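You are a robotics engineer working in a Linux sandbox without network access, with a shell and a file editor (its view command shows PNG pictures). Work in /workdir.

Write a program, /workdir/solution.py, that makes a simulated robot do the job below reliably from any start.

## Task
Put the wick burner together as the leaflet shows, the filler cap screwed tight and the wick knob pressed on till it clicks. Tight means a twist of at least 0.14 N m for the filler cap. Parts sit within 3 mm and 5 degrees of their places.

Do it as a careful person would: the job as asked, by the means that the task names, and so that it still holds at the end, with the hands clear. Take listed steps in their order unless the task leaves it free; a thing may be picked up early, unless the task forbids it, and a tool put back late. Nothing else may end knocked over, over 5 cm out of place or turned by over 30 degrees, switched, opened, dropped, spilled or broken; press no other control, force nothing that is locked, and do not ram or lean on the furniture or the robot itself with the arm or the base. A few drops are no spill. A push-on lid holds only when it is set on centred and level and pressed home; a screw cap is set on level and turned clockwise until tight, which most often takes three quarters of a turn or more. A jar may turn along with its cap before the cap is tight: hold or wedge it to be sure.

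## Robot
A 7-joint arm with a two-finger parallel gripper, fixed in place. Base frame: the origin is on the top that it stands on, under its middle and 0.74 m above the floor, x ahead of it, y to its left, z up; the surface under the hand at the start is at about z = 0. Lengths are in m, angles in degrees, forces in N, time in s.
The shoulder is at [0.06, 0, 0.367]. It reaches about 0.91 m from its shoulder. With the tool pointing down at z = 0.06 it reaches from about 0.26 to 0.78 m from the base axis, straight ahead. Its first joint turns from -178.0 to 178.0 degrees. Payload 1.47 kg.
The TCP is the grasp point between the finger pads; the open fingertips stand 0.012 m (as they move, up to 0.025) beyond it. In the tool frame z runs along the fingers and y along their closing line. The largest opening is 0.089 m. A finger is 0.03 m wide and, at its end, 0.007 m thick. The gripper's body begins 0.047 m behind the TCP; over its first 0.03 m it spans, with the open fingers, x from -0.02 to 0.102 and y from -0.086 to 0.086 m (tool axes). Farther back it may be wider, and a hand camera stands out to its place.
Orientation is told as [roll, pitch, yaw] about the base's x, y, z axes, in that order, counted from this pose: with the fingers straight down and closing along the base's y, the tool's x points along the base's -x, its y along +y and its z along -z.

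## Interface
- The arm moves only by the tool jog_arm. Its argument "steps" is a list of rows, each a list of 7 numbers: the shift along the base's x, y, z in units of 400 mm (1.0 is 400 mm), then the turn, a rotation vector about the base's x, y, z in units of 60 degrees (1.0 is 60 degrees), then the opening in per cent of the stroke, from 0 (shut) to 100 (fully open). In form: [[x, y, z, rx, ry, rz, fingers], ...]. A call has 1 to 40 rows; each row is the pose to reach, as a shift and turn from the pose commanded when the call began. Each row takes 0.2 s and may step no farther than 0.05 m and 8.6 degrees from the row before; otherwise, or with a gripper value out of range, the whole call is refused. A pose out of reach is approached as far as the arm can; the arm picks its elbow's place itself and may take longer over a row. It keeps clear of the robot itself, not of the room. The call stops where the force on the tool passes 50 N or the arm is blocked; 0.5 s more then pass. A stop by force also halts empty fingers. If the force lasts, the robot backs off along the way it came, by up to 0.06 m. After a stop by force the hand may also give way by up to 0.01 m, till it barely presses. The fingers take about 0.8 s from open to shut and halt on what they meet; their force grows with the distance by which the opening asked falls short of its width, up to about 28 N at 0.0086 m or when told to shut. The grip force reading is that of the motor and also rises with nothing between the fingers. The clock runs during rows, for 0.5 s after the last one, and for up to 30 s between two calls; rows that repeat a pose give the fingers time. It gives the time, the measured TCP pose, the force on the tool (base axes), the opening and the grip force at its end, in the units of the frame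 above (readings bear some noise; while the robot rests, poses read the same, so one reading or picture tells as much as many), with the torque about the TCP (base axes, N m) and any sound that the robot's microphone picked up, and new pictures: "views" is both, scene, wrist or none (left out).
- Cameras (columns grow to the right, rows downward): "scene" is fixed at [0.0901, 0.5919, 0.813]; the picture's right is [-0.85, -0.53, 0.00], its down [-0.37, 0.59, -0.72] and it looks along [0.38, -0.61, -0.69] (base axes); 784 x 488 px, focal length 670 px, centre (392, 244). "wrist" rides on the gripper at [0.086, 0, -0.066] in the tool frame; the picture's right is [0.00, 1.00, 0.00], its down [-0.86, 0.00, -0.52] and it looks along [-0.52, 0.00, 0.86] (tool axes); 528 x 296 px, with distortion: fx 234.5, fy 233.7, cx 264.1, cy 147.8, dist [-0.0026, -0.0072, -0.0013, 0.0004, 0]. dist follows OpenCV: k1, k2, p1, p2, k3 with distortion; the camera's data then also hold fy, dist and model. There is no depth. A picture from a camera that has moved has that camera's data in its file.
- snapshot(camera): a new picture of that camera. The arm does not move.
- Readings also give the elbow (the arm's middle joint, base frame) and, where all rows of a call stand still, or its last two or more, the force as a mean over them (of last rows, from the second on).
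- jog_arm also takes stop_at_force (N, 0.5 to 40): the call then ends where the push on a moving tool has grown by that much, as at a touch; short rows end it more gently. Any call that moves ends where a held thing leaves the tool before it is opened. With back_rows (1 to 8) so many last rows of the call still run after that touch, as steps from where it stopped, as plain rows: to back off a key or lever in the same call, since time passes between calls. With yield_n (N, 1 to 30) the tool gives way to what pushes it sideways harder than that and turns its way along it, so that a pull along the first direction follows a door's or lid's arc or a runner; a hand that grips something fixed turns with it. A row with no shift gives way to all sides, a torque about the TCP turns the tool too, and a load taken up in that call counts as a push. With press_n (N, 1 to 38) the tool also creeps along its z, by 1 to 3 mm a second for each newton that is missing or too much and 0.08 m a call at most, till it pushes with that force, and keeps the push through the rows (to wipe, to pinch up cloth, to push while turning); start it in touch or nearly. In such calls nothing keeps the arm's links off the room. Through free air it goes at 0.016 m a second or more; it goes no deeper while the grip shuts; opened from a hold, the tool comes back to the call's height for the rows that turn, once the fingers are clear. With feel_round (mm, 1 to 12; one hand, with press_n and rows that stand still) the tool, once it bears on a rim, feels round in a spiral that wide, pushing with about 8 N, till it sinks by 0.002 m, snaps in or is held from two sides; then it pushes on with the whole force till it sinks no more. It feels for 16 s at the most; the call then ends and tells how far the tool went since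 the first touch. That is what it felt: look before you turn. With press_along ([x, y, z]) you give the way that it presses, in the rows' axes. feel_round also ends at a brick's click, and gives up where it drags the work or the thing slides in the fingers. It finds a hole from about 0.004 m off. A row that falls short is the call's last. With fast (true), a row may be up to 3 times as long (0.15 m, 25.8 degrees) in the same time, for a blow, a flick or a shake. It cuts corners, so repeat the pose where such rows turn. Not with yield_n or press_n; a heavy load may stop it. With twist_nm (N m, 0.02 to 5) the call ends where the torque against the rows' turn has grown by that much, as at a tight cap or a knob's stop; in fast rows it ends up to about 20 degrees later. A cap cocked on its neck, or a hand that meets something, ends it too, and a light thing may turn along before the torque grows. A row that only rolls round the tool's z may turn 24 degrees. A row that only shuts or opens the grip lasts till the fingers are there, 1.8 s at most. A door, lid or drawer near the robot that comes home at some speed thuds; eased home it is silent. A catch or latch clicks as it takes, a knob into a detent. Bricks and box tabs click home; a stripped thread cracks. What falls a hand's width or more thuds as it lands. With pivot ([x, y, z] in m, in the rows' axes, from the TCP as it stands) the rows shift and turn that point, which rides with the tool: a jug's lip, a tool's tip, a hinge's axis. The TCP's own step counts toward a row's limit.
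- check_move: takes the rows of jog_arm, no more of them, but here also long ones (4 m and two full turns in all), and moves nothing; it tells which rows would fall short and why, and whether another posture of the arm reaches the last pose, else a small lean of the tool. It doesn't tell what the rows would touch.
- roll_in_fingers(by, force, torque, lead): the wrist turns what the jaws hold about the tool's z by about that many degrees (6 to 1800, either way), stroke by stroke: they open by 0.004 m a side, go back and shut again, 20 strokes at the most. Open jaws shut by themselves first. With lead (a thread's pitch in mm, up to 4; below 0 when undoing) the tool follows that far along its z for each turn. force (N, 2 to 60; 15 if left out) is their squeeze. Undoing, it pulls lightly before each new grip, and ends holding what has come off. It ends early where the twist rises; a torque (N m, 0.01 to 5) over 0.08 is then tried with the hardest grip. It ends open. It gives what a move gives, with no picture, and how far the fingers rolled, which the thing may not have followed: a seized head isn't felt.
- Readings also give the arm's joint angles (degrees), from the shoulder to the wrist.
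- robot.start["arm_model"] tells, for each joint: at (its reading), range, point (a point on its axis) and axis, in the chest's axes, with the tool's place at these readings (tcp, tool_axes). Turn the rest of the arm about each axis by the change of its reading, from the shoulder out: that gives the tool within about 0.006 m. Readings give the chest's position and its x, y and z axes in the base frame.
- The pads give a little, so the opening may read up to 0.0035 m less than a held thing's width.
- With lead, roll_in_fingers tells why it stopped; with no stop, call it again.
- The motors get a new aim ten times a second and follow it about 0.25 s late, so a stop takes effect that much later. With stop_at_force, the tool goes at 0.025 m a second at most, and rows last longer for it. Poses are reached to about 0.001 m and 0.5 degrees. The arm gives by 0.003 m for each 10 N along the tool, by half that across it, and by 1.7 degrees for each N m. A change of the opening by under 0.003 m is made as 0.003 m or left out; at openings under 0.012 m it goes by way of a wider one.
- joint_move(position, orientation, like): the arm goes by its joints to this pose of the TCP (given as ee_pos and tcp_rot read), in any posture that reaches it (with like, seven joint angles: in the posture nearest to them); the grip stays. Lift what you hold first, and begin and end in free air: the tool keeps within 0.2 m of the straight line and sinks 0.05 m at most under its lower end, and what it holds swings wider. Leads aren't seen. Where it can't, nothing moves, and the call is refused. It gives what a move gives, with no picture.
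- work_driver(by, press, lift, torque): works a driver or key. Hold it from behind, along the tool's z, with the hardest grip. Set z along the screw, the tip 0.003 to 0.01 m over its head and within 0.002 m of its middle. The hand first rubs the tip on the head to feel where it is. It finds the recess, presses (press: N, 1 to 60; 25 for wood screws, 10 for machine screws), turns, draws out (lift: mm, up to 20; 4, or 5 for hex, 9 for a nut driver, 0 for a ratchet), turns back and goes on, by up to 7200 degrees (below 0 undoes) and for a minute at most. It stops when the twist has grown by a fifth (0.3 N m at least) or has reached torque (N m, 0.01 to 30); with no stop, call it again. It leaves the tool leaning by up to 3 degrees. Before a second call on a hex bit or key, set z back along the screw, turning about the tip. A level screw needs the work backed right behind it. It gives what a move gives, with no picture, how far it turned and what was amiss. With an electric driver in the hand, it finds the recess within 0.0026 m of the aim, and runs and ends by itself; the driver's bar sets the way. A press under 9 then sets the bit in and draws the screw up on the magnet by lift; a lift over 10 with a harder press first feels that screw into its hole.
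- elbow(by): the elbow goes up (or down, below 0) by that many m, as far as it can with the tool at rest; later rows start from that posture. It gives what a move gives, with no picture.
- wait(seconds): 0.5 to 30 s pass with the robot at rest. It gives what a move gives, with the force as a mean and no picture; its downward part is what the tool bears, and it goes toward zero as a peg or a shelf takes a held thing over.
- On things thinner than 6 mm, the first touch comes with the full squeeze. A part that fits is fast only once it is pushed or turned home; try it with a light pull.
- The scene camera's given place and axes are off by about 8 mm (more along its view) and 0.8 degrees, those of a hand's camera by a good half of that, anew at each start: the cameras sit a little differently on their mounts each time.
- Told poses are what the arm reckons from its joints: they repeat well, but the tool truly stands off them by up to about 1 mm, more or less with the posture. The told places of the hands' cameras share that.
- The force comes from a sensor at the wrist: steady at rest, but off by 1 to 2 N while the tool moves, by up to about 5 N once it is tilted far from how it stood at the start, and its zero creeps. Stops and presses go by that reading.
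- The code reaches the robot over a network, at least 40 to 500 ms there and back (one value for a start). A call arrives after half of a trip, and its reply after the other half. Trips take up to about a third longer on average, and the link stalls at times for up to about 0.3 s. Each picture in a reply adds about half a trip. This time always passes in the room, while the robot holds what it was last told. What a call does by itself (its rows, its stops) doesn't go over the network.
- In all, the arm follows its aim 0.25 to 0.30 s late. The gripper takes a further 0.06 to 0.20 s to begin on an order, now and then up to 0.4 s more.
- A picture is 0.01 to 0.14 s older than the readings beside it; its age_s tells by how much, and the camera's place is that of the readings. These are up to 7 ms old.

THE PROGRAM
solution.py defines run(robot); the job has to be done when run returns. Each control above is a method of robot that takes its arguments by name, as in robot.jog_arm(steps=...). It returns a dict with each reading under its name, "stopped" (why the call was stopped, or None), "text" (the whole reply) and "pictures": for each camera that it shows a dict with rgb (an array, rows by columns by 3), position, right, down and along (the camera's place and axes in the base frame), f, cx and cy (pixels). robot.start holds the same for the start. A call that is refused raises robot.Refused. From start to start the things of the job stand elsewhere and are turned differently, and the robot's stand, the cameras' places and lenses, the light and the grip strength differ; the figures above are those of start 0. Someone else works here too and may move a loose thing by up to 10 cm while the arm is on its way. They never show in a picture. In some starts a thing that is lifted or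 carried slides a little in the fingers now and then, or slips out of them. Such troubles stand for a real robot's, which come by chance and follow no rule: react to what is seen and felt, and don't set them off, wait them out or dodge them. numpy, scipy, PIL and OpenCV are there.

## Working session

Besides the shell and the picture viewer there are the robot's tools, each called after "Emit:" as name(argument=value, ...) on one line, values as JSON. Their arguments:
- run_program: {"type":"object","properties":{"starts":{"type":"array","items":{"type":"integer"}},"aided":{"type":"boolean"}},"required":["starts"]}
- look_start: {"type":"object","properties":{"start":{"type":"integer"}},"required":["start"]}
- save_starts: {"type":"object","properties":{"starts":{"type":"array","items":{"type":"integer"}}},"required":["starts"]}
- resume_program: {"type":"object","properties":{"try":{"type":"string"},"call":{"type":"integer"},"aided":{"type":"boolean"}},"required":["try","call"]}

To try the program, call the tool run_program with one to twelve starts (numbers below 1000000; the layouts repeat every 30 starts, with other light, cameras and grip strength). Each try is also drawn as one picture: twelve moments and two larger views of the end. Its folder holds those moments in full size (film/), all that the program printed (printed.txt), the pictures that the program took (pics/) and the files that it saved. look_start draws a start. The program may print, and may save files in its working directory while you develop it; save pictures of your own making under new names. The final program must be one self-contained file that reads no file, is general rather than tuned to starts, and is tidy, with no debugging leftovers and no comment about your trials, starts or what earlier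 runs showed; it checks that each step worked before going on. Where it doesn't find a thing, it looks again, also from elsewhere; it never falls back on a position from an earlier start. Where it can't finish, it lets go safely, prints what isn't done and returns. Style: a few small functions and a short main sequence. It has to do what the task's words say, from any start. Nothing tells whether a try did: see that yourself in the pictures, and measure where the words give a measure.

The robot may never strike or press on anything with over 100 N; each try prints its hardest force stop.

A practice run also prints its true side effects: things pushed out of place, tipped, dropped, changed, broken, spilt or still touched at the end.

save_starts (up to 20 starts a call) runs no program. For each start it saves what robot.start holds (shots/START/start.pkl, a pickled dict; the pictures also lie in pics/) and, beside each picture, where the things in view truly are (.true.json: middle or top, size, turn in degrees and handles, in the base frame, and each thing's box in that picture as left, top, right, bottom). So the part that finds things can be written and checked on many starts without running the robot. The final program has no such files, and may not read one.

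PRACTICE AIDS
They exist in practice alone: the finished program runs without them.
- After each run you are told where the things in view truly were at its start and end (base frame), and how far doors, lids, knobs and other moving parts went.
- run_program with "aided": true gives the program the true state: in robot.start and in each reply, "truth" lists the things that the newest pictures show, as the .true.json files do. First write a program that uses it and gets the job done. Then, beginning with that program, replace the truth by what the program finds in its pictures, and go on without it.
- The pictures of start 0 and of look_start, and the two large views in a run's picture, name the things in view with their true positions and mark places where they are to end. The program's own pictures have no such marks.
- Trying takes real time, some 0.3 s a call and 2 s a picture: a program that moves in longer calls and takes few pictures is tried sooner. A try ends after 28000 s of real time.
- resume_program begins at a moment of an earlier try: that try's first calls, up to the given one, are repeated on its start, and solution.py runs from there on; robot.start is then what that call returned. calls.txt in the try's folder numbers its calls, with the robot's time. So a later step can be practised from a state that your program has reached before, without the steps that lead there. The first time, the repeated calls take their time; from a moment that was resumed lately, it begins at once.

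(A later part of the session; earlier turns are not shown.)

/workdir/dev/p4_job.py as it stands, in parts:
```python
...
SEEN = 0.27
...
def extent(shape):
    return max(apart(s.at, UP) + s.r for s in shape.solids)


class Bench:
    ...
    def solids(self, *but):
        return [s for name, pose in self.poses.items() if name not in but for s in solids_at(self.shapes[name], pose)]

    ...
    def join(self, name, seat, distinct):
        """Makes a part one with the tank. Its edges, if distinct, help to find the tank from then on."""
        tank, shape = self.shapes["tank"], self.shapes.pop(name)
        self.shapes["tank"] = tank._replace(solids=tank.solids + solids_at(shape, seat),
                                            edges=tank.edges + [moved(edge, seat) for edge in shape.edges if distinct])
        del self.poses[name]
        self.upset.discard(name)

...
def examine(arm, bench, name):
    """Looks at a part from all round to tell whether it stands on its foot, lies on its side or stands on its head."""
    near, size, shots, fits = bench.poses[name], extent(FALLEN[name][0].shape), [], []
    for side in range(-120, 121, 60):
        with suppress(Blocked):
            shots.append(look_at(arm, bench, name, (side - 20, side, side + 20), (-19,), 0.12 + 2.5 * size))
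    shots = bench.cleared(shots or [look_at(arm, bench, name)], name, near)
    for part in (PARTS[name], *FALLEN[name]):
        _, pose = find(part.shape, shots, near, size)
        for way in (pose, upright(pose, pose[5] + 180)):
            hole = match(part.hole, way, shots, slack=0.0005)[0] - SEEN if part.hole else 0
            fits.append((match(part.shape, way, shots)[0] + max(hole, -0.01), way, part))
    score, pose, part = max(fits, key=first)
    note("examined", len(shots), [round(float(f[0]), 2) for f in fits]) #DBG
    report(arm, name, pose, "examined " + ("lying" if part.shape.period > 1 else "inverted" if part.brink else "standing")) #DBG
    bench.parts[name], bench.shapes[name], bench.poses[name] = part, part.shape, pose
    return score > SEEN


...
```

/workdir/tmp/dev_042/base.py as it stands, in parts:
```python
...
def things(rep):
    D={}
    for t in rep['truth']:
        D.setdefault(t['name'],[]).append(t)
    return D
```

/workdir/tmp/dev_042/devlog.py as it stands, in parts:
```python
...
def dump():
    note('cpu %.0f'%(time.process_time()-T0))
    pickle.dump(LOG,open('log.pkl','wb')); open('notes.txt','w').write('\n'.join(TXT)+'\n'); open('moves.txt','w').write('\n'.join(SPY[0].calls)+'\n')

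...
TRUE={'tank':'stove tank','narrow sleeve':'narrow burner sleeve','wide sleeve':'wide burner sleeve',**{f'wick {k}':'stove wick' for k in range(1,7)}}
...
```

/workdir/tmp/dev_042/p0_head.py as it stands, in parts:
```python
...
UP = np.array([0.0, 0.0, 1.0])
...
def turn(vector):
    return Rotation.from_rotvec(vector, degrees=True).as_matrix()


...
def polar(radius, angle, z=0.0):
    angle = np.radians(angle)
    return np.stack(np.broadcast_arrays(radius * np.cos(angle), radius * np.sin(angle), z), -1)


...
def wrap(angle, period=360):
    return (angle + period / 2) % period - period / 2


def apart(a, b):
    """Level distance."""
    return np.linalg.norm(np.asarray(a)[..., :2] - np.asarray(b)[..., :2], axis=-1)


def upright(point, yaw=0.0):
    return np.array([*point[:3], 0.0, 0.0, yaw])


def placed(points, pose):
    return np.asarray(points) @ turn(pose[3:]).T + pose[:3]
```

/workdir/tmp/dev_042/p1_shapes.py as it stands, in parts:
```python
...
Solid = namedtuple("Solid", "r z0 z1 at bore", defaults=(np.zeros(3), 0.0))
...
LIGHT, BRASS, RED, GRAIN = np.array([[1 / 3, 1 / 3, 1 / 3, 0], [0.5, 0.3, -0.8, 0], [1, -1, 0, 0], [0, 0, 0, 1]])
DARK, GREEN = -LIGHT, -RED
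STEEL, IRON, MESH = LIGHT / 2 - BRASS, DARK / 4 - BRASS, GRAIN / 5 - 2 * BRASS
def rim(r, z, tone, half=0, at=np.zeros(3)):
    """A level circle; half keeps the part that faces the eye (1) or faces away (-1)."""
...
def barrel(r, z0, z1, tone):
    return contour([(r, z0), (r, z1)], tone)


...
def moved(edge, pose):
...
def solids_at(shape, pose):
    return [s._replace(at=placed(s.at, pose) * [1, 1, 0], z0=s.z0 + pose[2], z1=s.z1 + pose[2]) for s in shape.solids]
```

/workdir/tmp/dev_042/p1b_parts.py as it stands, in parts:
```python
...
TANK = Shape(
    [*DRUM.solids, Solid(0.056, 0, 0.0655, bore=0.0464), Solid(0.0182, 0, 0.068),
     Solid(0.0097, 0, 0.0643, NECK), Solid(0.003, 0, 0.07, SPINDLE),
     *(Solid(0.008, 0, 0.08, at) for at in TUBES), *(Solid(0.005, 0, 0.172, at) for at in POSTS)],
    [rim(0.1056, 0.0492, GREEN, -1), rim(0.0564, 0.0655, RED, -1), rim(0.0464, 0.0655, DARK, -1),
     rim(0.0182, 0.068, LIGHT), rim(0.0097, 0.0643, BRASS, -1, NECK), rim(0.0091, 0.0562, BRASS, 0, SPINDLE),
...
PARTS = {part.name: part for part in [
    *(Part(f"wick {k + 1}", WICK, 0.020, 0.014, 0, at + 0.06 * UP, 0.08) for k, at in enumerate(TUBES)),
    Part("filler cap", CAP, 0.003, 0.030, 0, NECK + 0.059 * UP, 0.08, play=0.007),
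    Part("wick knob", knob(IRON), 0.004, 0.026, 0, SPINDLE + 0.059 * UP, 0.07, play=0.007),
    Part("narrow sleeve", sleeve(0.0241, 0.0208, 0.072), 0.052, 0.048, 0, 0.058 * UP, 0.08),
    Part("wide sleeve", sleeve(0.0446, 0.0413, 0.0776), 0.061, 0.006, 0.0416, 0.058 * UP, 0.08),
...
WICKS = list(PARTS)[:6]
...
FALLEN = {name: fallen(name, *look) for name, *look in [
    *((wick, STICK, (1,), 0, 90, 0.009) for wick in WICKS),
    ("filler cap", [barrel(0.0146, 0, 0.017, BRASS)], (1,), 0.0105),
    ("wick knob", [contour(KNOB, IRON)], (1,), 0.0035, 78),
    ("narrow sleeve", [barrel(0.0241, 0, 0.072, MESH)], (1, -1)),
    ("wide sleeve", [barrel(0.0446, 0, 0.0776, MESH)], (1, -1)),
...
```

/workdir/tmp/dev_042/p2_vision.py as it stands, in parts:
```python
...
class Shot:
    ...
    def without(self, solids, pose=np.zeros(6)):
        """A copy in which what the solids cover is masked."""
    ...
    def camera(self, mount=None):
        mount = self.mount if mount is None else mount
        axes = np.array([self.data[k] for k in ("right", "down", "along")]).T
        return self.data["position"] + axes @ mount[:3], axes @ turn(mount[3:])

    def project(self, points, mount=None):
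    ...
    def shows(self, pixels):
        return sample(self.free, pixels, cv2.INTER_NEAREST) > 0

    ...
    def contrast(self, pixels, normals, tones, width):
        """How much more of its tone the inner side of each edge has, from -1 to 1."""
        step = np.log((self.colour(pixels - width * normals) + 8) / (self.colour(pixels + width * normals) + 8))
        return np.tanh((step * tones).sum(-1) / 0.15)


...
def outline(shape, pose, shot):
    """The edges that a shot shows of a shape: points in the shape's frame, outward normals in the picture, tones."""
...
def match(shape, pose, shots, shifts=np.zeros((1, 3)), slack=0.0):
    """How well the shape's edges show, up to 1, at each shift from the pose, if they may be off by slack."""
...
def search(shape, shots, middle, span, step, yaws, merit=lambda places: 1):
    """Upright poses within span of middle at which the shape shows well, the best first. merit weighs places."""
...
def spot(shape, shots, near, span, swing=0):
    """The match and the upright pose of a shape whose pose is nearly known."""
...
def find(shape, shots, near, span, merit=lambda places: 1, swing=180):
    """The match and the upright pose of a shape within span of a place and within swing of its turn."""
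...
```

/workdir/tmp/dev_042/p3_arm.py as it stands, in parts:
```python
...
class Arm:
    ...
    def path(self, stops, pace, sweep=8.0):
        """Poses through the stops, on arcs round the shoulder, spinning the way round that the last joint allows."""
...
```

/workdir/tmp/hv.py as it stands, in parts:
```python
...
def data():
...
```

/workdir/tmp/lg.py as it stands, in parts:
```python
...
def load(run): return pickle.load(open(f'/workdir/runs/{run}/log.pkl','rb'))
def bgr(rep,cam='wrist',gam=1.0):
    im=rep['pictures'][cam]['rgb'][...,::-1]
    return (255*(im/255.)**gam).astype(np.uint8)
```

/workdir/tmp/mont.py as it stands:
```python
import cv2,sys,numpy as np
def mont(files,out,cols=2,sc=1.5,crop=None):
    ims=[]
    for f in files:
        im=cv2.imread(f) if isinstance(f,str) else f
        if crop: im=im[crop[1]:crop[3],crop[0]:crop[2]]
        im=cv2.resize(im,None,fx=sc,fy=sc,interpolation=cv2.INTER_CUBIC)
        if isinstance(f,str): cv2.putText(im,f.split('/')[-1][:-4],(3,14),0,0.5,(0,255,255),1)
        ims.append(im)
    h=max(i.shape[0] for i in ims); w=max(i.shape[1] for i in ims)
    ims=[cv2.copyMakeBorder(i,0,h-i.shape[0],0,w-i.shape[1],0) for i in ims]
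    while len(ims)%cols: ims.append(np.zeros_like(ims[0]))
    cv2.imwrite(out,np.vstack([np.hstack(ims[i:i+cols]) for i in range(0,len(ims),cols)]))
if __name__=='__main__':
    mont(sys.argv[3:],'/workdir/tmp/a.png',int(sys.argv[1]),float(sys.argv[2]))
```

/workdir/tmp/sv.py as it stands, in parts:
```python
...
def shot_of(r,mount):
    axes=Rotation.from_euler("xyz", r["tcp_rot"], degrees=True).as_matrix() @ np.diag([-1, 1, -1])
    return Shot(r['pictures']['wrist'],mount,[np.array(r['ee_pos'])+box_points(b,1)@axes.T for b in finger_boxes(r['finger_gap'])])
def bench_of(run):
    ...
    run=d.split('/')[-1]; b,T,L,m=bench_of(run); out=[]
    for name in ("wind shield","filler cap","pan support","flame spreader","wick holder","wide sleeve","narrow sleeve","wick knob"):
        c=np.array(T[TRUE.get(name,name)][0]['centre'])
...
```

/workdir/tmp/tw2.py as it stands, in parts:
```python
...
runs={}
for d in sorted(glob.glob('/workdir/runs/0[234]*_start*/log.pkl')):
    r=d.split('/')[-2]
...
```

View /workdir/tmp/a.png

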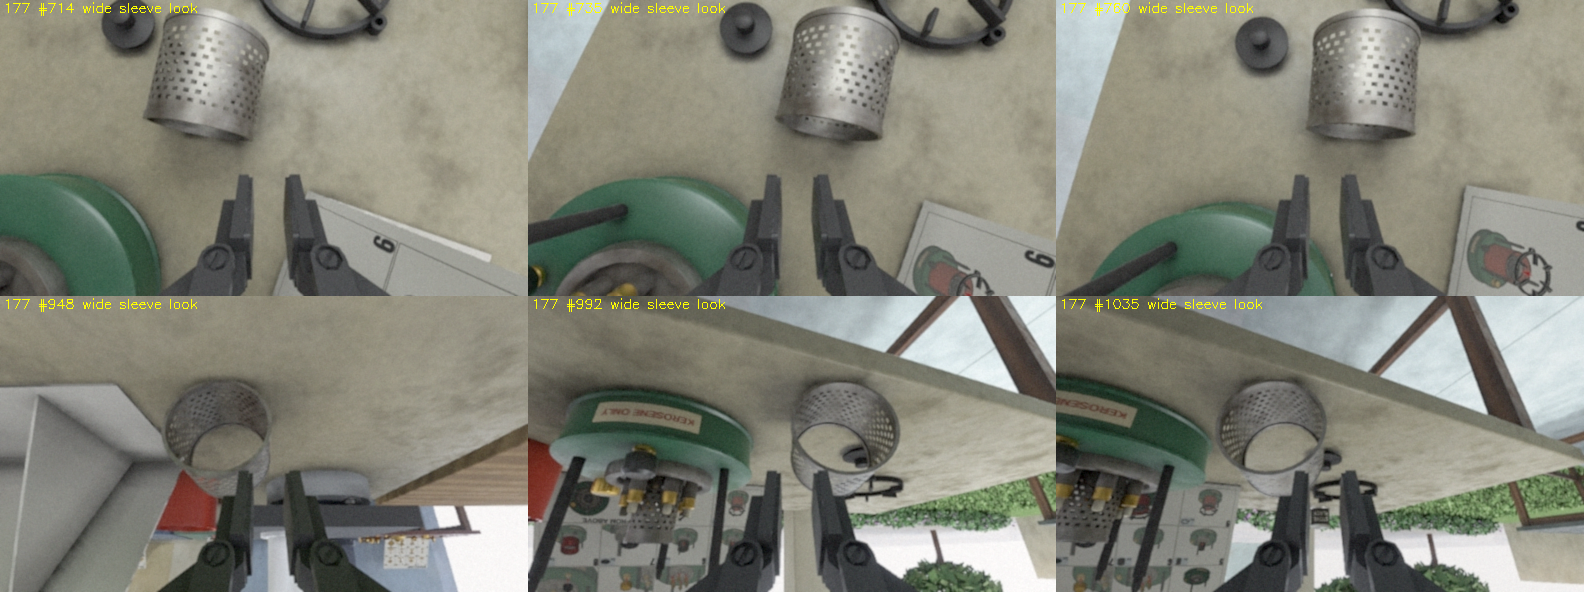

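```bash
cd /workdir && cat tmp/lg.py; cat > tmp/zz.py <<'E'
# zz.py name size run:calls ... -> zoomed crops round the true place of a thing
import sys; sys.path.insert(0,'/workdir/tmp')
from sv import *
name=sys.argv[1]; half=float(sys.argv[2]); ims=[]
for a in sys.argv[3:]:
    run,cs=a.split(':'); L=load(run); mount=[r for t,r in L if t=='mount'][0]
    for c in cs.split(','):
        t,r=min([(t,r) for t,r in L if isinstance(r,dict) and 'call' in r],key=lambda e:abs(e[1]['call']-int(c)))
        s=shot_of(r,mount); T=[x for x in r['truth'] if name in x['name']][0]; c=np.array(T['centre'])
        u,v=s.project(c[None])[0]; h=half*s.data['f']/np.linalg.norm(s.camera()[0]-c); k=190/h
        im=cv2.warpAffine(bgr(r,gam=.7),np.array([[k,0,190-k*u],[0,k,190-k*v]]),(380,380),flags=cv2.INTER_CUBIC)
        cv2.putText(im,'%s #%d tilt %d yaw %d'%(run[9:],r['call'],T['tilt'],T['yaw']),(3,12),0,.45,(0,255,255),1); ims.append(im)
n=4
while len(ims)%n: ims.append(ims[0]*0)
cv2.imwrite('/workdir/tmp/a.png',np.vstack([np.hstack(ims[k:k+n]) for k in range(0,len(ims),n)]))
E
python tmp/zz.py wide 0.08 042_start177:474,735,760,992,978,981,985,988
```

```text
import pickle,sys,cv2,numpy as np
sys.path.insert(0,'/workdir/tmp')
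from mont import mont
def load(run): return pickle.load(open(f'/workdir/runs/{run}/log.pkl','rb'))
def bgr(rep,cam='wrist',gam=1.0):
    im=rep['pictures'][cam]['rgb'][...,::-1]
    return (255*(im/255.)**gam).astype(np.uint8)
```

View /workdir/tmp/a.png

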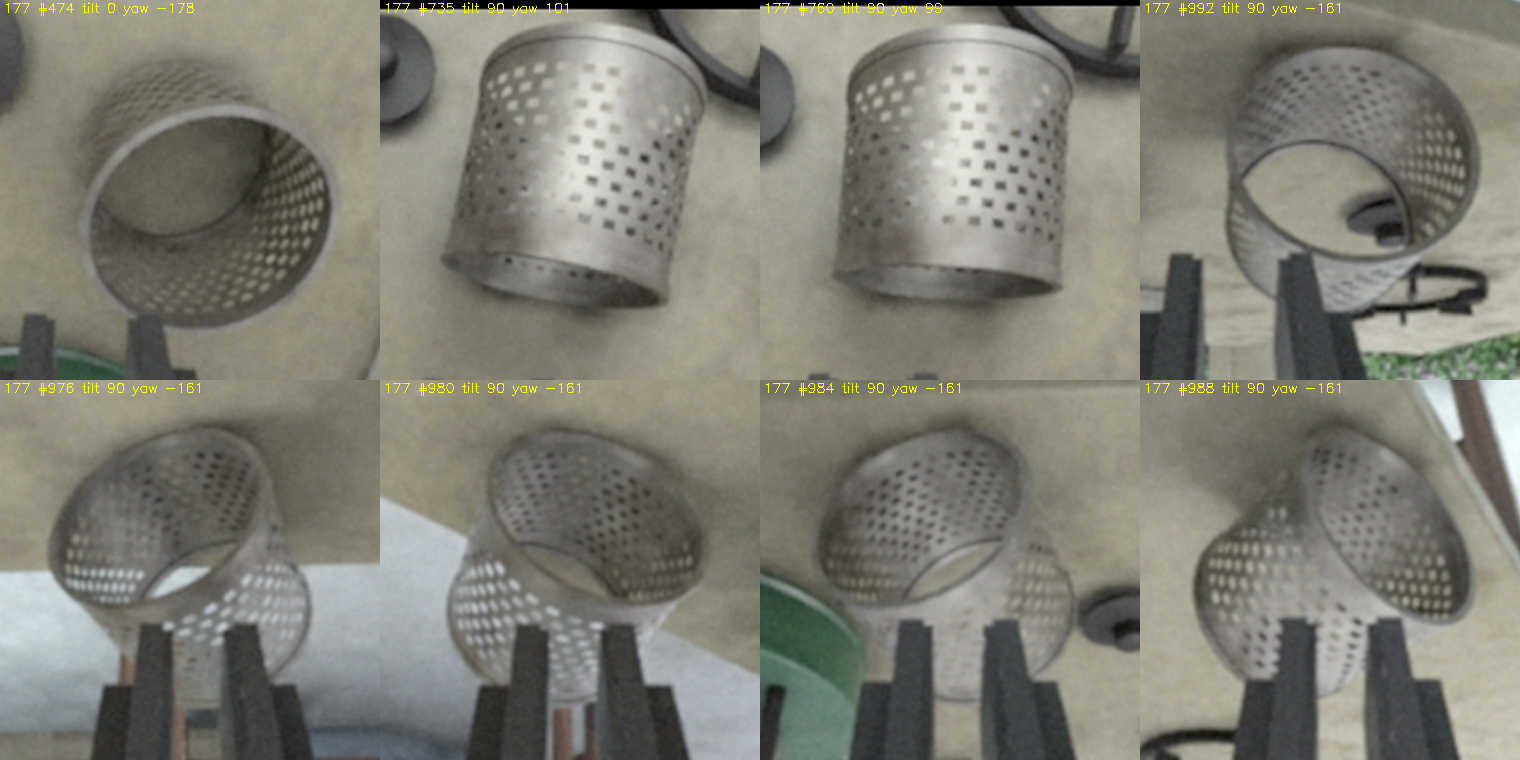

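```bash
cd /workdir && cat > tmp/ly.py <<'E'
# dataset of lying tubes
import sys; sys.path.insert(0,'/workdir/tmp')
from sv import *
import pickle
D=[]
for d in sorted(glob.glob('/workdir/runs/0[234]*_start*/log.pkl')):
    run=d.split('/')[-2]
    try: txt=open(d.replace('log.pkl','notes.txt')).read()
    except: continue
    if not re.search(r'(sleeve|shield).*tilt (89|90|91) ',txt): continue
    L=load(run); ms=[r for t,r in L if t=='mount']
    if not ms: continue
    for name in ('narrow sleeve','wide sleeve','wind shield'):
        key=None
        for t,r in L:
            if not isinstance(r,dict) or 'call' not in r or t not in (name+' above',name+' look'): continue
            T=things(r); x=T.get(TRUE.get(name,name),[None])[0]
            if not x or abs(x['tilt']-90)>3 or not 0<x['centre'][2]<PARTS[name].shape.solids[0].r+.003: continue
            k=np.r_[x['centre'][:2],x['yaw']/500]
            if key is None or np.abs(k-key).max()>.0025: key=k; D.append(dict(run=run,name=name,true=x,shots=[],mount=ms[0]))
            D[-1]['shots'].append((t,{k:r[k] for k in ('pictures','tcp_rot','ee_pos','finger_gap','call','truth')}))
pickle.dump(D,open('/workdir/tmp/lying.pkl','wb'))
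from collections import Counter
print(Counter((e['run'],e['name'][:4]) for e in D), sum(len(e['shots']) for e in D))
E
python tmp/ly.py
```

```text
Counter({('028_start32', 'wind'): 18, ('042_start177', 'wide'): 13, ('032_start7', 'narr'): 2, ('034_start1', 'narr'): 2, ('034_start17', 'narr'): 2, ('034_start42', 'narr'): 2, ('028_start17', 'narr'): 1, ('028_start17', 'wide'): 1, ('028_start17', 'wind'): 1, ('028_start20', 'wind'): 1, ('029_start0', 'narr'): 1, ('029_start0', 'wide'): 1, ('029_start15', 'narr'): 1, ('030_start129', 'narr'): 1, ('031_start140', 'narr'): 1, ('032_start15', 'narr'): 1, ('034_start15', 'narr'): 1, ('034_start20', 'narr'): 1, ('034_start52', 'narr'): 1, ('034_start7', 'narr'): 1, ('034_start9', 'narr'): 1}) 519
```

```bash
cd /workdir && cat > tmp/ly2.py <<'E'
import sys; sys.path.insert(0,'/workdir/tmp')
from sv import *
import pickle,time
D=pickle.load(open('/workdir/tmp/lying.pkl','rb'))
def lying(name,edges):
    part=PARTS[name]; r,height=part.shape.solids[0].r,part.shape.solids[-1].z1
    on_side=np.r_[r*UP-turn([-90,0,0])@UP*height/2,-90,0,0]
    return FALLEN[name][0].shape._replace(edges=[moved(e,on_side) for e in edges])
def opening(r,z,way,tone,half=0):
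    ring=rim(r,z,tone,half)
    return lambda eye:[v[:None if way*(eye[2]-z)>0.1*apart(eye,UP) else 0] for v in ring(eye)]
def dims(name):
    s=PARTS[name].shape.solids[0]; return s.r,s.bore,s.z1,(RED if 'wind' in name else MESH)
def sets():
    seen={}
    for e in D:
        k=(e['run'],e['name']); seen[k]=seen.get(k,0)+1
        if seen[k]>(10 if 'wide' in e['name'] else 5): continue
        S=[]
        for t,r in e['shots'][-6:]:
            s=shot_of(r,e['mount']); T=things(r); so=[]
            for n,ts in T.items():
                for x in ts:
                    if n=='stove tank': so+=solids_at(TANK,upright([*x['centre'][:2],0],x['yaw']-90))
                    elif n not in('leaflet','stove wick',TRUE.get(e['name'],e['name'])): so.append(Solid(max(x['size'][:2])/2+.002,x['foot_top_z'][0],x['foot_top_z'][1],np.r_[x['centre'][:2],0]))
            S.append((t,s.without(so)))
        yield e,S
def err(p,x): return 1e3*apart(p,x['centre']),abs(wrap(p[5]-x['yaw'],180))
def evaluate(variants,only=''):
    rng=np.random.default_rng(0); R={}
    for e,S in sets():
        if only not in e['name']: continue
        x=e['true']; true=upright([*x['centre'][:2],0],x['yaw']); near=true+upright(polar(.006,rng.uniform(0,360)),rng.choice([-6,6]))
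        for vn,f in variants.items():
            sh=lying(e['name'],f(*dims(e['name'])))
            for t,s in S:
                sc,p=spot(sh,[s],near,.008,12); R.setdefault((e['name'][:4],vn,t.split()[-1]),[]).append((sc,*err(p,x)))
            sc,p=find(sh,[s for t,s in S if 'above' in t][-3:],near,.02); R.setdefault((e['name'][:4],vn,'multi'),[]).append((sc,*err(p,x)))
    for k in sorted(R,key=lambda k:(k[0],k[2])):
        a=np.array(R[k]); print('%s %-8s %-5s n%3d score %.2f/%.2f  pos %.1f/%.1f  yaw %.1f/%.1f'%(*k,len(a),*np.percentile(a[:,0],[50,15]),*np.percentile(a[:,1],[50,85]),*np.percentile(a[:,2],[50,85])),flush=True)
E
cat > tmp/ly3.py <<'E'
import sys; sys.path.insert(0,'/workdir/tmp')
from ly2 import *
V={'now':lambda r,b,h,t:[barrel(r,0,h,t)],
 'mouth':lambda r,b,h,t:[barrel(r,0,h,t),opening(b,0,-1,DARK),opening(b,h,1,DARK)],
 'half':lambda r,b,h,t:[barrel(r,0,h,t),opening(b,0,-1,DARK,1),opening(b,h,1,DARK,1)],
 'steel':lambda r,b,h,t:[barrel(r,0,h,t if t is RED else -2*BRASS),opening(b,0,-1,DARK,1),opening(b,h,1,DARK,1)]}
evaluate(V,sys.argv[1])
E
(timeout 550 python tmp/ly3.py wi > tmp/o0.txt 2>&1 & timeout 550 python tmp/ly3.py narr > tmp/o1.txt 2>&1; wait); cat tmp/o0.txt tmp/o1.txt
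```

```text
wide now      above n 43 score 0.39/0.30  pos 2.0/6.3  yaw 1.8/4.5
wide mouth    above n 43 score 0.38/0.27  pos 2.6/7.0  yaw 1.2/5.6
wide half     above n 43 score 0.39/0.31  pos 1.9/6.3  yaw 1.0/4.5
wide steel    above n 43 score 0.30/0.19  pos 3.3/8.4  yaw 1.1/5.3
wide now      look  n 10 score 0.31/0.28  pos 3.5/5.0  yaw 0.8/4.9
wide mouth    look  n 10 score 0.32/0.30  pos 2.6/4.7  yaw 1.6/6.0
wide half     look  n 10 score 0.37/0.30  pos 2.3/3.2  yaw 0.7/1.7
wide steel    look  n 10 score 0.31/0.21  pos 2.0/2.9  yaw 0.6/1.3
wide now      multi n 12 score 0.35/0.31  pos 1.2/2.6  yaw 2.0/2.3
wide mouth    multi n 12 score 0.33/0.29  pos 1.9/4.4  yaw 2.7/35.2
wide half     multi n 12 score 0.40/0.28  pos 1.2/3.1  yaw 1.6/5.1
wide steel    multi n 12 score 0.27/0.20  pos 2.0/8.1  yaw 1.1/4.2
wind now      above n 36 score 0.77/0.71  pos 0.9/1.4  yaw 0.5/0.8
wind mouth    above n 36 score 0.73/0.55  pos 1.0/2.7  yaw 0.7/1.8
wind half     above n 36 score 0.75/0.57  pos 0.9/1.8  yaw 0.7/2.0
wind steel    above n 36 score 0.75/0.57  pos 0.9/1.8  yaw 0.7/2.0
wind now      look  n  5 score 0.79/0.72  pos 1.3/1.3  yaw 0.3/0.6
wind mouth    look  n  5 score 0.49/0.44  pos 4.8/6.4  yaw 2.8/5.2
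wind half     look  n  5 score 0.53/0.42  pos 0.9/1.7  yaw 3.3/3.7
wind steel    look  n  5 score 0.53/0.42  pos 0.9/1.7  yaw 3.3/3.7
wind now      multi n  7 score 0.74/0.73  pos 0.9/1.1  yaw 0.5/0.7
wind mouth    multi n  7 score 0.64/0.58  pos 0.9/1.0  yaw 0.6/0.7
wind half     multi n  7 score 0.65/0.56  pos 0.7/1.0  yaw 0.5/2.0
wind steel    multi n  7 score 0.65/0.56  pos 0.7/1.0  yaw 0.5/2.0
narr now      above n 93 score 0.46/0.31  pos 2.4/5.5  yaw 1.8/6.0
narr mouth    above n 93 score 0.44/0.31  pos 2.6/5.1  yaw 1.0/5.9
narr half     above n 93 score 0.47/0.31  pos 2.4/4.9  yaw 1.1/5.7
narr steel    above n 93 score 0.32/0.16  pos 2.9/8.0  yaw 1.2/6.0
narr now      look  n 14 score 0.48/0.44  pos 1.5/3.7  yaw 1.3/2.7
narr mouth    look  n 14 score 0.41/0.32  pos 2.8/4.9  yaw 0.9/2.3
narr half     look  n 14 score 0.45/0.40  pos 2.7/6.8  yaw 1.0/2.2
narr steel    look  n 14 score 0.34/0.16  pos 2.8/5.5  yaw 1.5/4.8
narr now      multi n 19 score 0.41/0.28  pos 1.4/2.7  yaw 1.4/3.8
narr mouth    multi n 19 score 0.38/0.30  pos 1.4/3.6  yaw 0.7/2.1
narr half     multi n 19 score 0.40/0.30  pos 1.6/2.4  yaw 1.1/2.6
narr steel    multi n 19 score 0.25/0.18  pos 2.5/6.2  yaw 1.7/5.6
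```

```bash
cd /workdir && cat > tmp/ly4.py <<'E'
import sys; sys.path.insert(0,'/workdir/tmp')
from ly2 import *
V={'now':lambda r,b,h,t:[barrel(r,0,h,t)],
 'half':lambda r,b,h,t:[barrel(r,0,h,t),opening(b,0,-1,DARK,1),opening(b,h,1,DARK,1)]}
rng=np.random.default_rng(0); R={}
for e,S in sets():
    if sys.argv[1] not in e['name'] or 'look' not in S[-1][0]: continue
    x=e['true']; true=upright([*x['centre'][:2],0],x['yaw'])
    high=[s for t,s in S if s.camera()[0][2]>.3][-1:]; low=[s for t,s in S[:-1] if s.camera()[0][2]<=.3]; look=[S[-1][1]]
    for rep in range(2):
      near=true+upright(polar(.006,rng.uniform(0,360)),rng.choice([-10,10]))
      for vn,f in V.items():
        sh=lying(e['name'],f(*dims(e['name'])))
        for cn,shots,sw in (('look0',look,0),('look12',look,12),('high+look',high+look,12),('all',high+low+look,12)):
            sc,p=spot(sh,shots,near,.008,sw); R.setdefault((cn,vn),[]).append((sc,*err(p,x)))
for k in R:
    a=np.array(R[k]); print(sys.argv[1],'%-10s %-5s n%3d score %.2f/%.2f  pos %.1f/%.1f/%.1f  yaw %.1f/%.1f/%.1f'%(*k,len(a),*np.percentile(a[:,0],[50,15]),*np.percentile(a[:,1],[50,85,100]),*np.percentile(a[:,2],[50,85,100])),flush=True)
E
(timeout 550 python tmp/ly4.py wide > tmp/o0.txt 2>&1 & timeout 550 python tmp/ly4.py narr > tmp/o1.txt 2>&1; wait); cat tmp/o0.txt tmp/o1.txt
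```

```text
wide look0      now   n 20 score 0.26/0.17  pos 3.5/5.5/7.9  yaw 8.5/9.8/11.4
wide look12     now   n 20 score 0.35/0.29  pos 4.2/5.1/5.3  yaw 1.1/2.8/5.4
wide high+look  now   n 20 score 0.37/0.28  pos 1.2/2.6/5.3  yaw 0.6/1.9/4.2
wide all        now   n 20 score 0.32/0.26  pos 0.9/3.1/4.7  yaw 1.9/3.0/8.5
wide look0      half  n 20 score 0.24/0.17  pos 3.8/8.5/14.9  yaw 9.1/11.1/12.0
wide look12     half  n 20 score 0.36/0.31  pos 2.2/3.6/4.7  yaw 0.3/0.8/2.1
wide high+look  half  n 20 score 0.39/0.35  pos 1.0/1.5/2.4  yaw 0.3/0.7/1.0
wide all        half  n 20 score 0.36/0.28  pos 0.9/1.6/3.6  yaw 0.8/1.6/6.2
narr look0      now   n 26 score 0.29/0.24  pos 4.6/5.6/7.3  yaw 8.6/10.5/12.8
narr look12     now   n 26 score 0.48/0.44  pos 1.5/2.7/4.5  yaw 1.3/2.6/4.3
narr high+look  now   n 26 score 0.51/0.45  pos 1.5/2.2/3.7  yaw 1.5/2.5/4.3
narr all        now   n 26 score 0.45/0.33  pos 1.3/1.8/2.4  yaw 0.9/1.7/2.7
narr look0      half  n 26 score 0.29/0.25  pos 4.7/7.0/8.6  yaw 8.7/10.1/10.9
narr look12     half  n 26 score 0.45/0.43  pos 2.8/5.1/6.9  yaw 1.0/1.7/7.2
narr high+look  half  n 26 score 0.51/0.43  pos 1.5/4.8/6.6  yaw 0.5/1.5/7.2
narr all        half  n 26 score 0.42/0.36  pos 1.0/1.9/2.3  yaw 0.5/1.1/3.4
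```

```bash
cd /workdir && cat > tmp/ex2.py <<'E'
# examine with and without the overhead picture
import sys; sys.path.insert(0,'/workdir/tmp')
from sv import *
import pickle,os
if not os.path.exists('tmp/exam.pkl'):
    D=[]
    for d in sorted(glob.glob('/workdir/runs/0[234]*_start*/log.pkl')):
        run=d.split('/')[-2]
        if run[:3]<'028' or not os.path.exists(d.replace('log.pkl','notes.txt')): continue
        ex=re.findall(r'#(\d+) t\d+ examined (\d)',open(d.replace('log.pkl','notes.txt')).read())
        if not ex: continue
        L=load(run); ms=[r for t,r in L if t=='mount']; P=[r for t,r in L if isinstance(r,dict) and 'call' in r]; cnt={}
        for c,n in ex:
            k=max(i for i,r in enumerate(P) if r['call']<=int(c)); n=int(n)
            es=[e for e in P[k].get('est',[]) if 'examined' in e[1]]
            if not es or not n or not ms: continue
            name=es[0][0]; ab=[e for e in P[k-n].get('est',[]) if e[0]==name and 'above' in e[1]]
            cnt[name]=cnt.get(name,0)+1
            if not ab or cnt[name]>4+6*('wide' in name) or not P[k].get('truth'): continue
            T={}
            for r in P[k-n:k+1]: T.update(things(r))
            ts=T.get(TRUE.get(name,name))
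            if not ts: continue
            x=min(ts,key=lambda t:apart(t['centre'],ab[0][2]))
            if apart(x['centre'],ab[0][2])>.04 or x['centre'][2]>.065: continue
            D.append(dict(run=run,name=name,near=ab[0][2],true=x,T=T,mount=ms[0],pics=[{q:r[q] for q in ('pictures','tcp_rot','ee_pos','finger_gap','call')} for r in P[k-n:k+1]]))
    pickle.dump(D,open('tmp/exam.pkl','wb')); print(len(D)); sys.exit()
D=pickle.load(open('tmp/exam.pkl','rb'))
def exam(name,shots,near,sides):
    size=extent(FALLEN[name][0].shape); fits=[]
    for i,part in enumerate((PARTS[name],*FALLEN[name])):
        _,pose=find(part.shape,shots,near,size)
        for way in (pose,upright(pose,pose[5]+180)):
            hole=match(part.hole,way,sides,slack=0.0005)[0]-SEEN if part.hole else 0
            fits.append((match(part.shape,way,shots)[0]+max(hole,-0.01),way,i))
    b=max(fits,key=first); return (*b,b[0]-max(f[0] for f in fits if f[2]!=b[2]))
for e in D[int(sys.argv[1])::2]:
    name,x=e['name'],e['true']; so=[]
    for n,ts in e['T'].items():
        for t in ts:
            if n=='stove tank': so+=solids_at(TANK,upright([*t['centre'][:2],0],t['yaw']-90))
            elif n not in('leaflet','stove wick',TRUE.get(name,name)): so.append(Solid(max(t['size'][:2])/2+.002,t['foot_top_z'][0],t['foot_top_z'][1],np.r_[t['centre'][:2],0]))
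    so=[s for s in so if apart(s.at,e['near'])<.35]
    S=[shot_of(r,e['mount']).without(so) for r in e['pics']]; out=[]
    for shots,sides in ((S[1:],S[1:]),(S,S)):
        sc,p,i,mg=exam(name,shots,e['near'],sides)
        out.append('c%d %.2f m%.2f pos %4.1f yaw %4.0f'%(i,sc,mg,1e3*apart(p,x['centre']),wrap(p[5]-x['yaw'],360 if name in WICKS+['filler cap','wick knob'] else 180) if i==1 else 0))
    print('%-6s tilt %3d n%d'%(name[-6:] if 'sleeve' not in name else name[:6],x['tilt'],len(S)-1),' | '.join(out),e['run'][1:3]+'_'+e['run'][9:],flush=True)
E
python tmp/ex2.py; (timeout 500 python tmp/ex2.py 0 > tmp/o0.txt 2>&1 & timeout 500 python tmp/ex2.py 1 > tmp/o1.txt 2>&1; wait); sort tmp/o0.txt tmp/o1.txt | awk '{k=$1$3; if(++c[k]<=9) print}' | cut -c1-100
```

```text
173
er cap tilt   0 n1 c1 0.74 m0.03 pos 11.1 yaw  100 | c0 0.68 m0.01 pos  2.1 yaw    0 29_33
er cap tilt   0 n5 c0 0.72 m0.01 pos  1.3 yaw    0 | c0 0.74 m0.01 pos  1.2 yaw    0 29_31
er cap tilt   0 n5 c0 0.75 m0.01 pos  0.9 yaw    0 | c0 0.75 m0.01 pos  1.0 yaw    0 29_0
er cap tilt  89 n4 c1 1.01 m0.73 pos  1.0 yaw   -0 | c1 0.94 m0.65 pos  1.0 yaw   -0 31_136
er cap tilt  90 n1 c1 0.88 m0.28 pos  1.8 yaw -176 | c1 0.84 m0.23 pos  1.7 yaw -177 29_31
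er cap tilt  90 n3 c1 0.73 m0.39 pos  1.0 yaw    1 | c1 0.69 m0.28 pos  1.1 yaw    1 29_33
er cap tilt  90 n4 c1 0.98 m0.63 pos  1.6 yaw -179 | c1 0.95 m0.57 pos  1.7 yaw -179 34_7
er cap tilt  90 n5 c1 0.69 m0.41 pos  1.3 yaw   -0 | c1 0.89 m0.54 pos  1.4 yaw    0 29_15
er cap tilt  90 n5 c1 0.97 m0.56 pos  0.4 yaw    1 | c1 1.05 m0.57 pos  0.4 yaw    1 29_15
k knob tilt   0 n2 c0 0.45 m0.01 pos  0.8 yaw    0 | c0 0.49 m0.01 pos  0.7 yaw    0 34_1
k knob tilt   0 n3 c0 0.33 m0.01 pos  1.3 yaw    0 | c0 0.40 m0.01 pos  1.3 yaw    0 34_9
k knob tilt   0 n3 c0 0.52 m0.01 pos  0.3 yaw    0 | c0 0.55 m0.01 pos  0.3 yaw    0 29_15
k knob tilt   0 n4 c0 0.46 m0.01 pos  2.0 yaw    0 | c0 0.49 m0.01 pos  2.0 yaw    0 34_42
k knob tilt   0 n4 c0 0.52 m0.01 pos  0.5 yaw    0 | c0 0.54 m0.01 pos  0.6 yaw    0 28_17
k knob tilt   0 n4 c0 0.55 m0.01 pos  0.8 yaw    0 | c0 0.58 m0.01 pos  0.9 yaw    0 34_36
k knob tilt   0 n5 c0 0.43 m0.01 pos  1.6 yaw    0 | c0 0.48 m0.01 pos  2.1 yaw    0 32_7
k knob tilt   0 n5 c0 0.49 m0.01 pos  0.3 yaw    0 | c0 0.51 m0.01 pos  0.3 yaw    0 32_0
k knob tilt   0 n5 c0 0.49 m0.01 pos  1.4 yaw    0 | c0 0.50 m0.01 pos  1.5 yaw    0 34_7
narrow tilt   0 n4 c0 0.48 m0.27 pos  1.3 yaw    0 | c0 0.46 m0.30 pos  1.4 yaw    0 32_33
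narrow tilt   0 n4 c0 0.53 m0.37 pos  0.6 yaw    0 | c0 0.50 m0.34 pos  0.7 yaw    0 32_15
narrow tilt   0 n4 c0 0.57 m0.40 pos  0.4 yaw    0 | c0 0.54 m0.38 pos  0.4 yaw    0 34_1
narrow tilt   0 n5 c0 0.56 m0.44 pos  0.7 yaw    0 | c0 0.55 m0.43 pos  0.8 yaw    0 34_52
narrow tilt  89 n2 c1 0.25 m0.04 pos  3.7 yaw   -1 | c1 0.26 m0.08 pos  3.0 yaw   -3 30_129
narrow tilt  90 n1 c1 0.47 m0.20 pos  2.5 yaw   -1 | c1 0.57 m0.40 pos  2.3 yaw   -1 34_1
narrow tilt  90 n3 c1 0.19 m0.06 pos  4.2 yaw  -13 | c1 0.21 m0.11 pos  3.3 yaw    5 34_15
narrow tilt  90 n3 c1 0.19 m0.10 pos  3.0 yaw    5 | c1 0.22 m0.12 pos  5.0 yaw   21 34_15
narrow tilt  90 n3 c1 0.21 m0.10 pos  2.8 yaw    5 | c1 0.22 m0.11 pos  2.9 yaw    4 34_15
narrow tilt  90 n3 c1 0.23 m0.11 pos  3.5 yaw    3 | c1 0.21 m0.10 pos  4.4 yaw   14 34_15
narrow tilt  90 n3 c1 0.27 m0.17 pos  3.2 yaw    4 | c1 0.34 m0.25 pos  2.5 yaw    3 34_7
narrow tilt  90 n3 c1 0.29 m0.20 pos  2.6 yaw    2 | c1 0.38 m0.30 pos  2.3 yaw    0 34_42
narrow tilt  90 n3 c1 0.30 m0.19 pos  1.7 yaw   -0 | c1 0.29 m0.17 pos  1.5 yaw   -0 34_20
narrow tilt  90 n3 c1 0.30 m0.19 pos  1.9 yaw   -0 | c1 0.31 m0.22 pos  1.2 yaw   -1 34_20
narrow tilt 180 n3 c0 0.65 m0.49 pos  0.9 yaw    0 | c0 0.62 m0.40 pos  0.9 yaw    0 34_36
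narrow tilt 180 n4 c0 0.62 m0.47 pos  1.9 yaw    0 | c0 0.60 m0.46 pos  2.0 yaw    0 32_7
narrow tilt 180 n5 c0 0.58 m0.42 pos  1.1 yaw    0 | c0 0.56 m0.44 pos  1.2 yaw    0 34_7
reader tilt   0 n1 c0 0.57 m0.10 pos  1.4 yaw    0 | c0 0.62 m0.14 pos  1.2 yaw    0 42_170
reader tilt   0 n3 c0 0.56 m0.36 pos  2.5 yaw    0 | c0 0.60 m0.37 pos  2.2 yaw    0 40_145
reader tilt   0 n4 c0 0.58 m0.33 pos  1.0 yaw    0 | c0 0.61 m0.37 pos  0.4 yaw    0 39_145
reader tilt   0 n4 c0 0.58 m0.38 pos  2.0 yaw    0 | c0 0.61 m0.38 pos  1.4 yaw    0 38_145
reader tilt   0 n4 c0 0.60 m0.34 pos  2.4 yaw    0 | c0 0.64 m0.37 pos  2.1 yaw    0 38_145
reader tilt   0 n5 c0 0.62 m0.39 pos  0.7 yaw    0 | c0 0.64 m0.43 pos  0.7 yaw    0 38_145
shield tilt   0 n3 c0 0.71 m0.37 pos  0.7 yaw    0 | c0 0.71 m0.34 pos  0.7 yaw    0 33_147
shield tilt   0 n4 c0 0.71 m0.36 pos  0.3 yaw    0 | c0 0.73 m0.34 pos  0.3 yaw    0 34_0
shield tilt   0 n4 c0 0.74 m0.38 pos  0.5 yaw    0 | c0 0.75 m0.42 pos  0.5 yaw    0 34_1
shield tilt   0 n5 c0 0.66 m0.32 pos  0.4 yaw    0 | c0 0.68 m0.35 pos  0.4 yaw    0 34_52
shield tilt  90 n2 c1 0.70 m0.40 pos  0.7 yaw   -0 | c1 0.74 m0.37 pos  0.5 yaw   -0 28_20
shield tilt  90 n4 c1 0.72 m0.36 pos  0.9 yaw   -0 | c1 0.74 m0.36 pos  1.0 yaw   -0 28_17
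shield tilt  90 n4 c1 0.72 m0.36 pos  0.9 yaw   -0 | c1 0.75 m0.36 pos  1.0 yaw   -0 28_32
shield tilt  90 n4 c1 0.75 m0.38 pos  0.8 yaw    0 | c1 0.76 m0.38 pos  0.8 yaw    0 28_32
shield tilt  90 n4 c1 0.76 m0.48 pos  1.2 yaw    1 | c1 0.76 m0.45 pos  1.1 yaw    1 28_32
shield tilt  90 n4 c1 0.77 m0.41 pos  0.3 yaw    0 | c1 0.77 m0.43 pos  0.2 yaw    0 28_32
upport tilt   0 n1 c0 0.61 m0.29 pos  5.7 yaw    0 | c0 0.63 m0.38 pos  6.5 yaw    0 38_145
upport tilt   0 n2 c0 0.61 m0.36 pos  6.8 yaw    0 | c0 0.62 m0.37 pos  7.1 yaw    0 41_145
upport tilt  21 n2 c1 0.25 m0.05 pos 29.2 yaw  -28 | c0 0.27 m0.04 pos 13.5 yaw    0 39_145
upport tilt  21 n4 c1 0.15 m0.01 pos 23.3 yaw  -28 | c0 0.17 m0.02 pos 13.4 yaw    0 39_145
upport tilt  21 n4 c1 0.15 m0.01 pos 37.8 yaw  -17 | c1 0.16 m0.01 pos 23.3 yaw  -39 39_145
upport tilt  21 n4 c1 0.16 m0.02 pos 36.9 yaw  -76 | c1 0.19 m0.04 pos 17.4 yaw   90 39_145
upport tilt 180 n1 c1 0.65 m0.29 pos  6.9 yaw  -90 | c1 0.69 m0.40 pos  7.1 yaw  -90 41_145
wick 1 tilt   0 n1 c0 0.59 m0.11 pos  3.5 yaw    0 | c0 0.60 m0.29 pos  3.0 yaw    0 34_7
wick 1 tilt   0 n2 c0 0.60 m0.28 pos  0.7 yaw    0 | c0 0.63 m0.38 pos  0.7 yaw    0 32_33
wick 1 tilt   0 n4 c0 0.57 m0.34 pos  1.2 yaw    0 | c0 0.58 m0.36 pos  1.3 yaw    0 34_36
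wick 1 tilt   0 n4 c0 0.60 m0.39 pos  2.2 yaw    0 | c0 0.60 m0.39 pos  2.2 yaw    0 34_42
wick 1 tilt   0 n5 c0 0.55 m0.35 pos  0.4 yaw    0 | c0 0.55 m0.34 pos  0.4 yaw    0 34_15
wick 1 tilt   0 n5 c0 0.58 m0.40 pos  0.9 yaw    0 | c0 0.60 m0.41 pos  0.8 yaw    0 34_9
wick 1 tilt   0 n5 c0 0.59 m0.40 pos  0.6 yaw    0 | c0 0.60 m0.42 pos  0.6 yaw    0 34_0
wick 1 tilt   0 n5 c0 0.60 m0.38 pos  0.5 yaw    0 | c0 0.60 m0.37 pos  0.5 yaw    0 34_52
wick 1 tilt  90 n1 c1 0.58 m0.21 pos  0.7 yaw  180 | c1 0.57 m0.30 pos  0.4 yaw  180 34_1
wide s tilt  90 n1 c1 0.33 m0.12 pos  2.3 yaw    3 | c1 0.37 m0.26 pos  1.0 yaw    2 42_177
wide s tilt  90 n1 c1 0.37 m0.18 pos  4.4 yaw    8 | c1 0.37 m0.25 pos  1.1 yaw    2 42_177
wide s tilt  90 n1 c1 0.47 m0.29 pos  0.5 yaw   -0 | c1 0.44 m0.24 pos  0.6 yaw    1 42_177
wide s tilt  90 n1 c1 0.49 m0.31 pos  2.1 yaw    0 | c1 0.39 m0.27 pos  0.6 yaw   -0 42_177
wide s tilt  90 n2 c1 0.26 m0.06 pos  9.0 yaw    5 | c1 0.31 m0.16 pos  4.2 yaw    4 42_177
wide s tilt  90 n2 c1 0.26 m0.06 pos 13.7 yaw    5 | c1 0.28 m0.11 pos  2.9 yaw   -2 42_177
wide s tilt  90 n2 c1 0.41 m0.29 pos  3.0 yaw    4 | c1 0.35 m0.24 pos  1.3 yaw    1 42_177
wide s tilt  90 n3 c1 0.21 m0.02 pos  3.2 yaw  -10 | c1 0.24 m0.07 pos  1.4 yaw    2 42_177
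wide s tilt  90 n3 c1 0.22 m0.03 pos  1.2 yaw    1 | c1 0.30 m0.19 pos  0.2 yaw    1 42_177
```

```bash
cd /workdir && cat > tmp/ex3.py <<'E'
import sys; sys.path.insert(0,'/workdir/tmp')
from sv import *
import pickle
D=pickle.load(open('tmp/exam.pkl','rb')); ims=[]; done=set()
for e in D:
    k=(e['run'],e['name'])
    if 'sleeve' not in e['name'] or abs(e['true']['tilt']-90)>3 or k in done or len(e['pics'])<3 or e['run'][4:] not in('start15','start177','start129','start20'): continue
    if e['run']=='042_start177' and len(e['pics'])<4: continue
    done.add(k); x=e['true']; c=np.array(x['centre']); pose=upright([*c[:2],0],x['yaw']); sh=FALLEN[e['name']][0].shape; row=[]
    for r in e['pics'][:4]:
        s=shot_of(r,e['mount']); u,v=s.project(c[None])[0]; h=.09*s.data['f']/np.linalg.norm(s.camera()[0]-c); q=150/h
        M=np.array([[q,0,150-q*u],[0,q,150-q*v]]); im=cv2.warpAffine(bgr(r,gam=.7),M,(300,300),flags=cv2.INTER_CUBIC)
        P,N,Tn=outline(sh,pose,s); px=s.project(placed(P,pose)); con=s.contrast(px[None],N,Tn,1.2)[0]
        for p,cc,ok in zip(px,con,s.shows(px[None])[0]):
            if ok: cv2.circle(im,tuple(np.int32(M@np.r_[p,1])),2,(0,int(127+127*cc),int(127-127*cc)),-1)
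        cv2.putText(im,'%s %.2f'%(e['run'][9:],match(sh,pose,[s])[0]),(3,12),0,.45,(0,255,255),1); row.append(im)
    while len(row)<4: row.append(row[0]*0)
    ims.append(np.hstack(row))
cv2.imwrite('tmp/a.png',np.vstack(ims[:4])); print(done)
E
python tmp/ex3.py
```

```text
{('032_start15', 'narrow sleeve'), ('029_start15', 'narrow sleeve'), ('030_start129', 'narrow sleeve'), ('034_start20', 'narrow sleeve'), ('034_start15', 'narrow sleeve'), ('042_start177', 'wide sleeve')}
```

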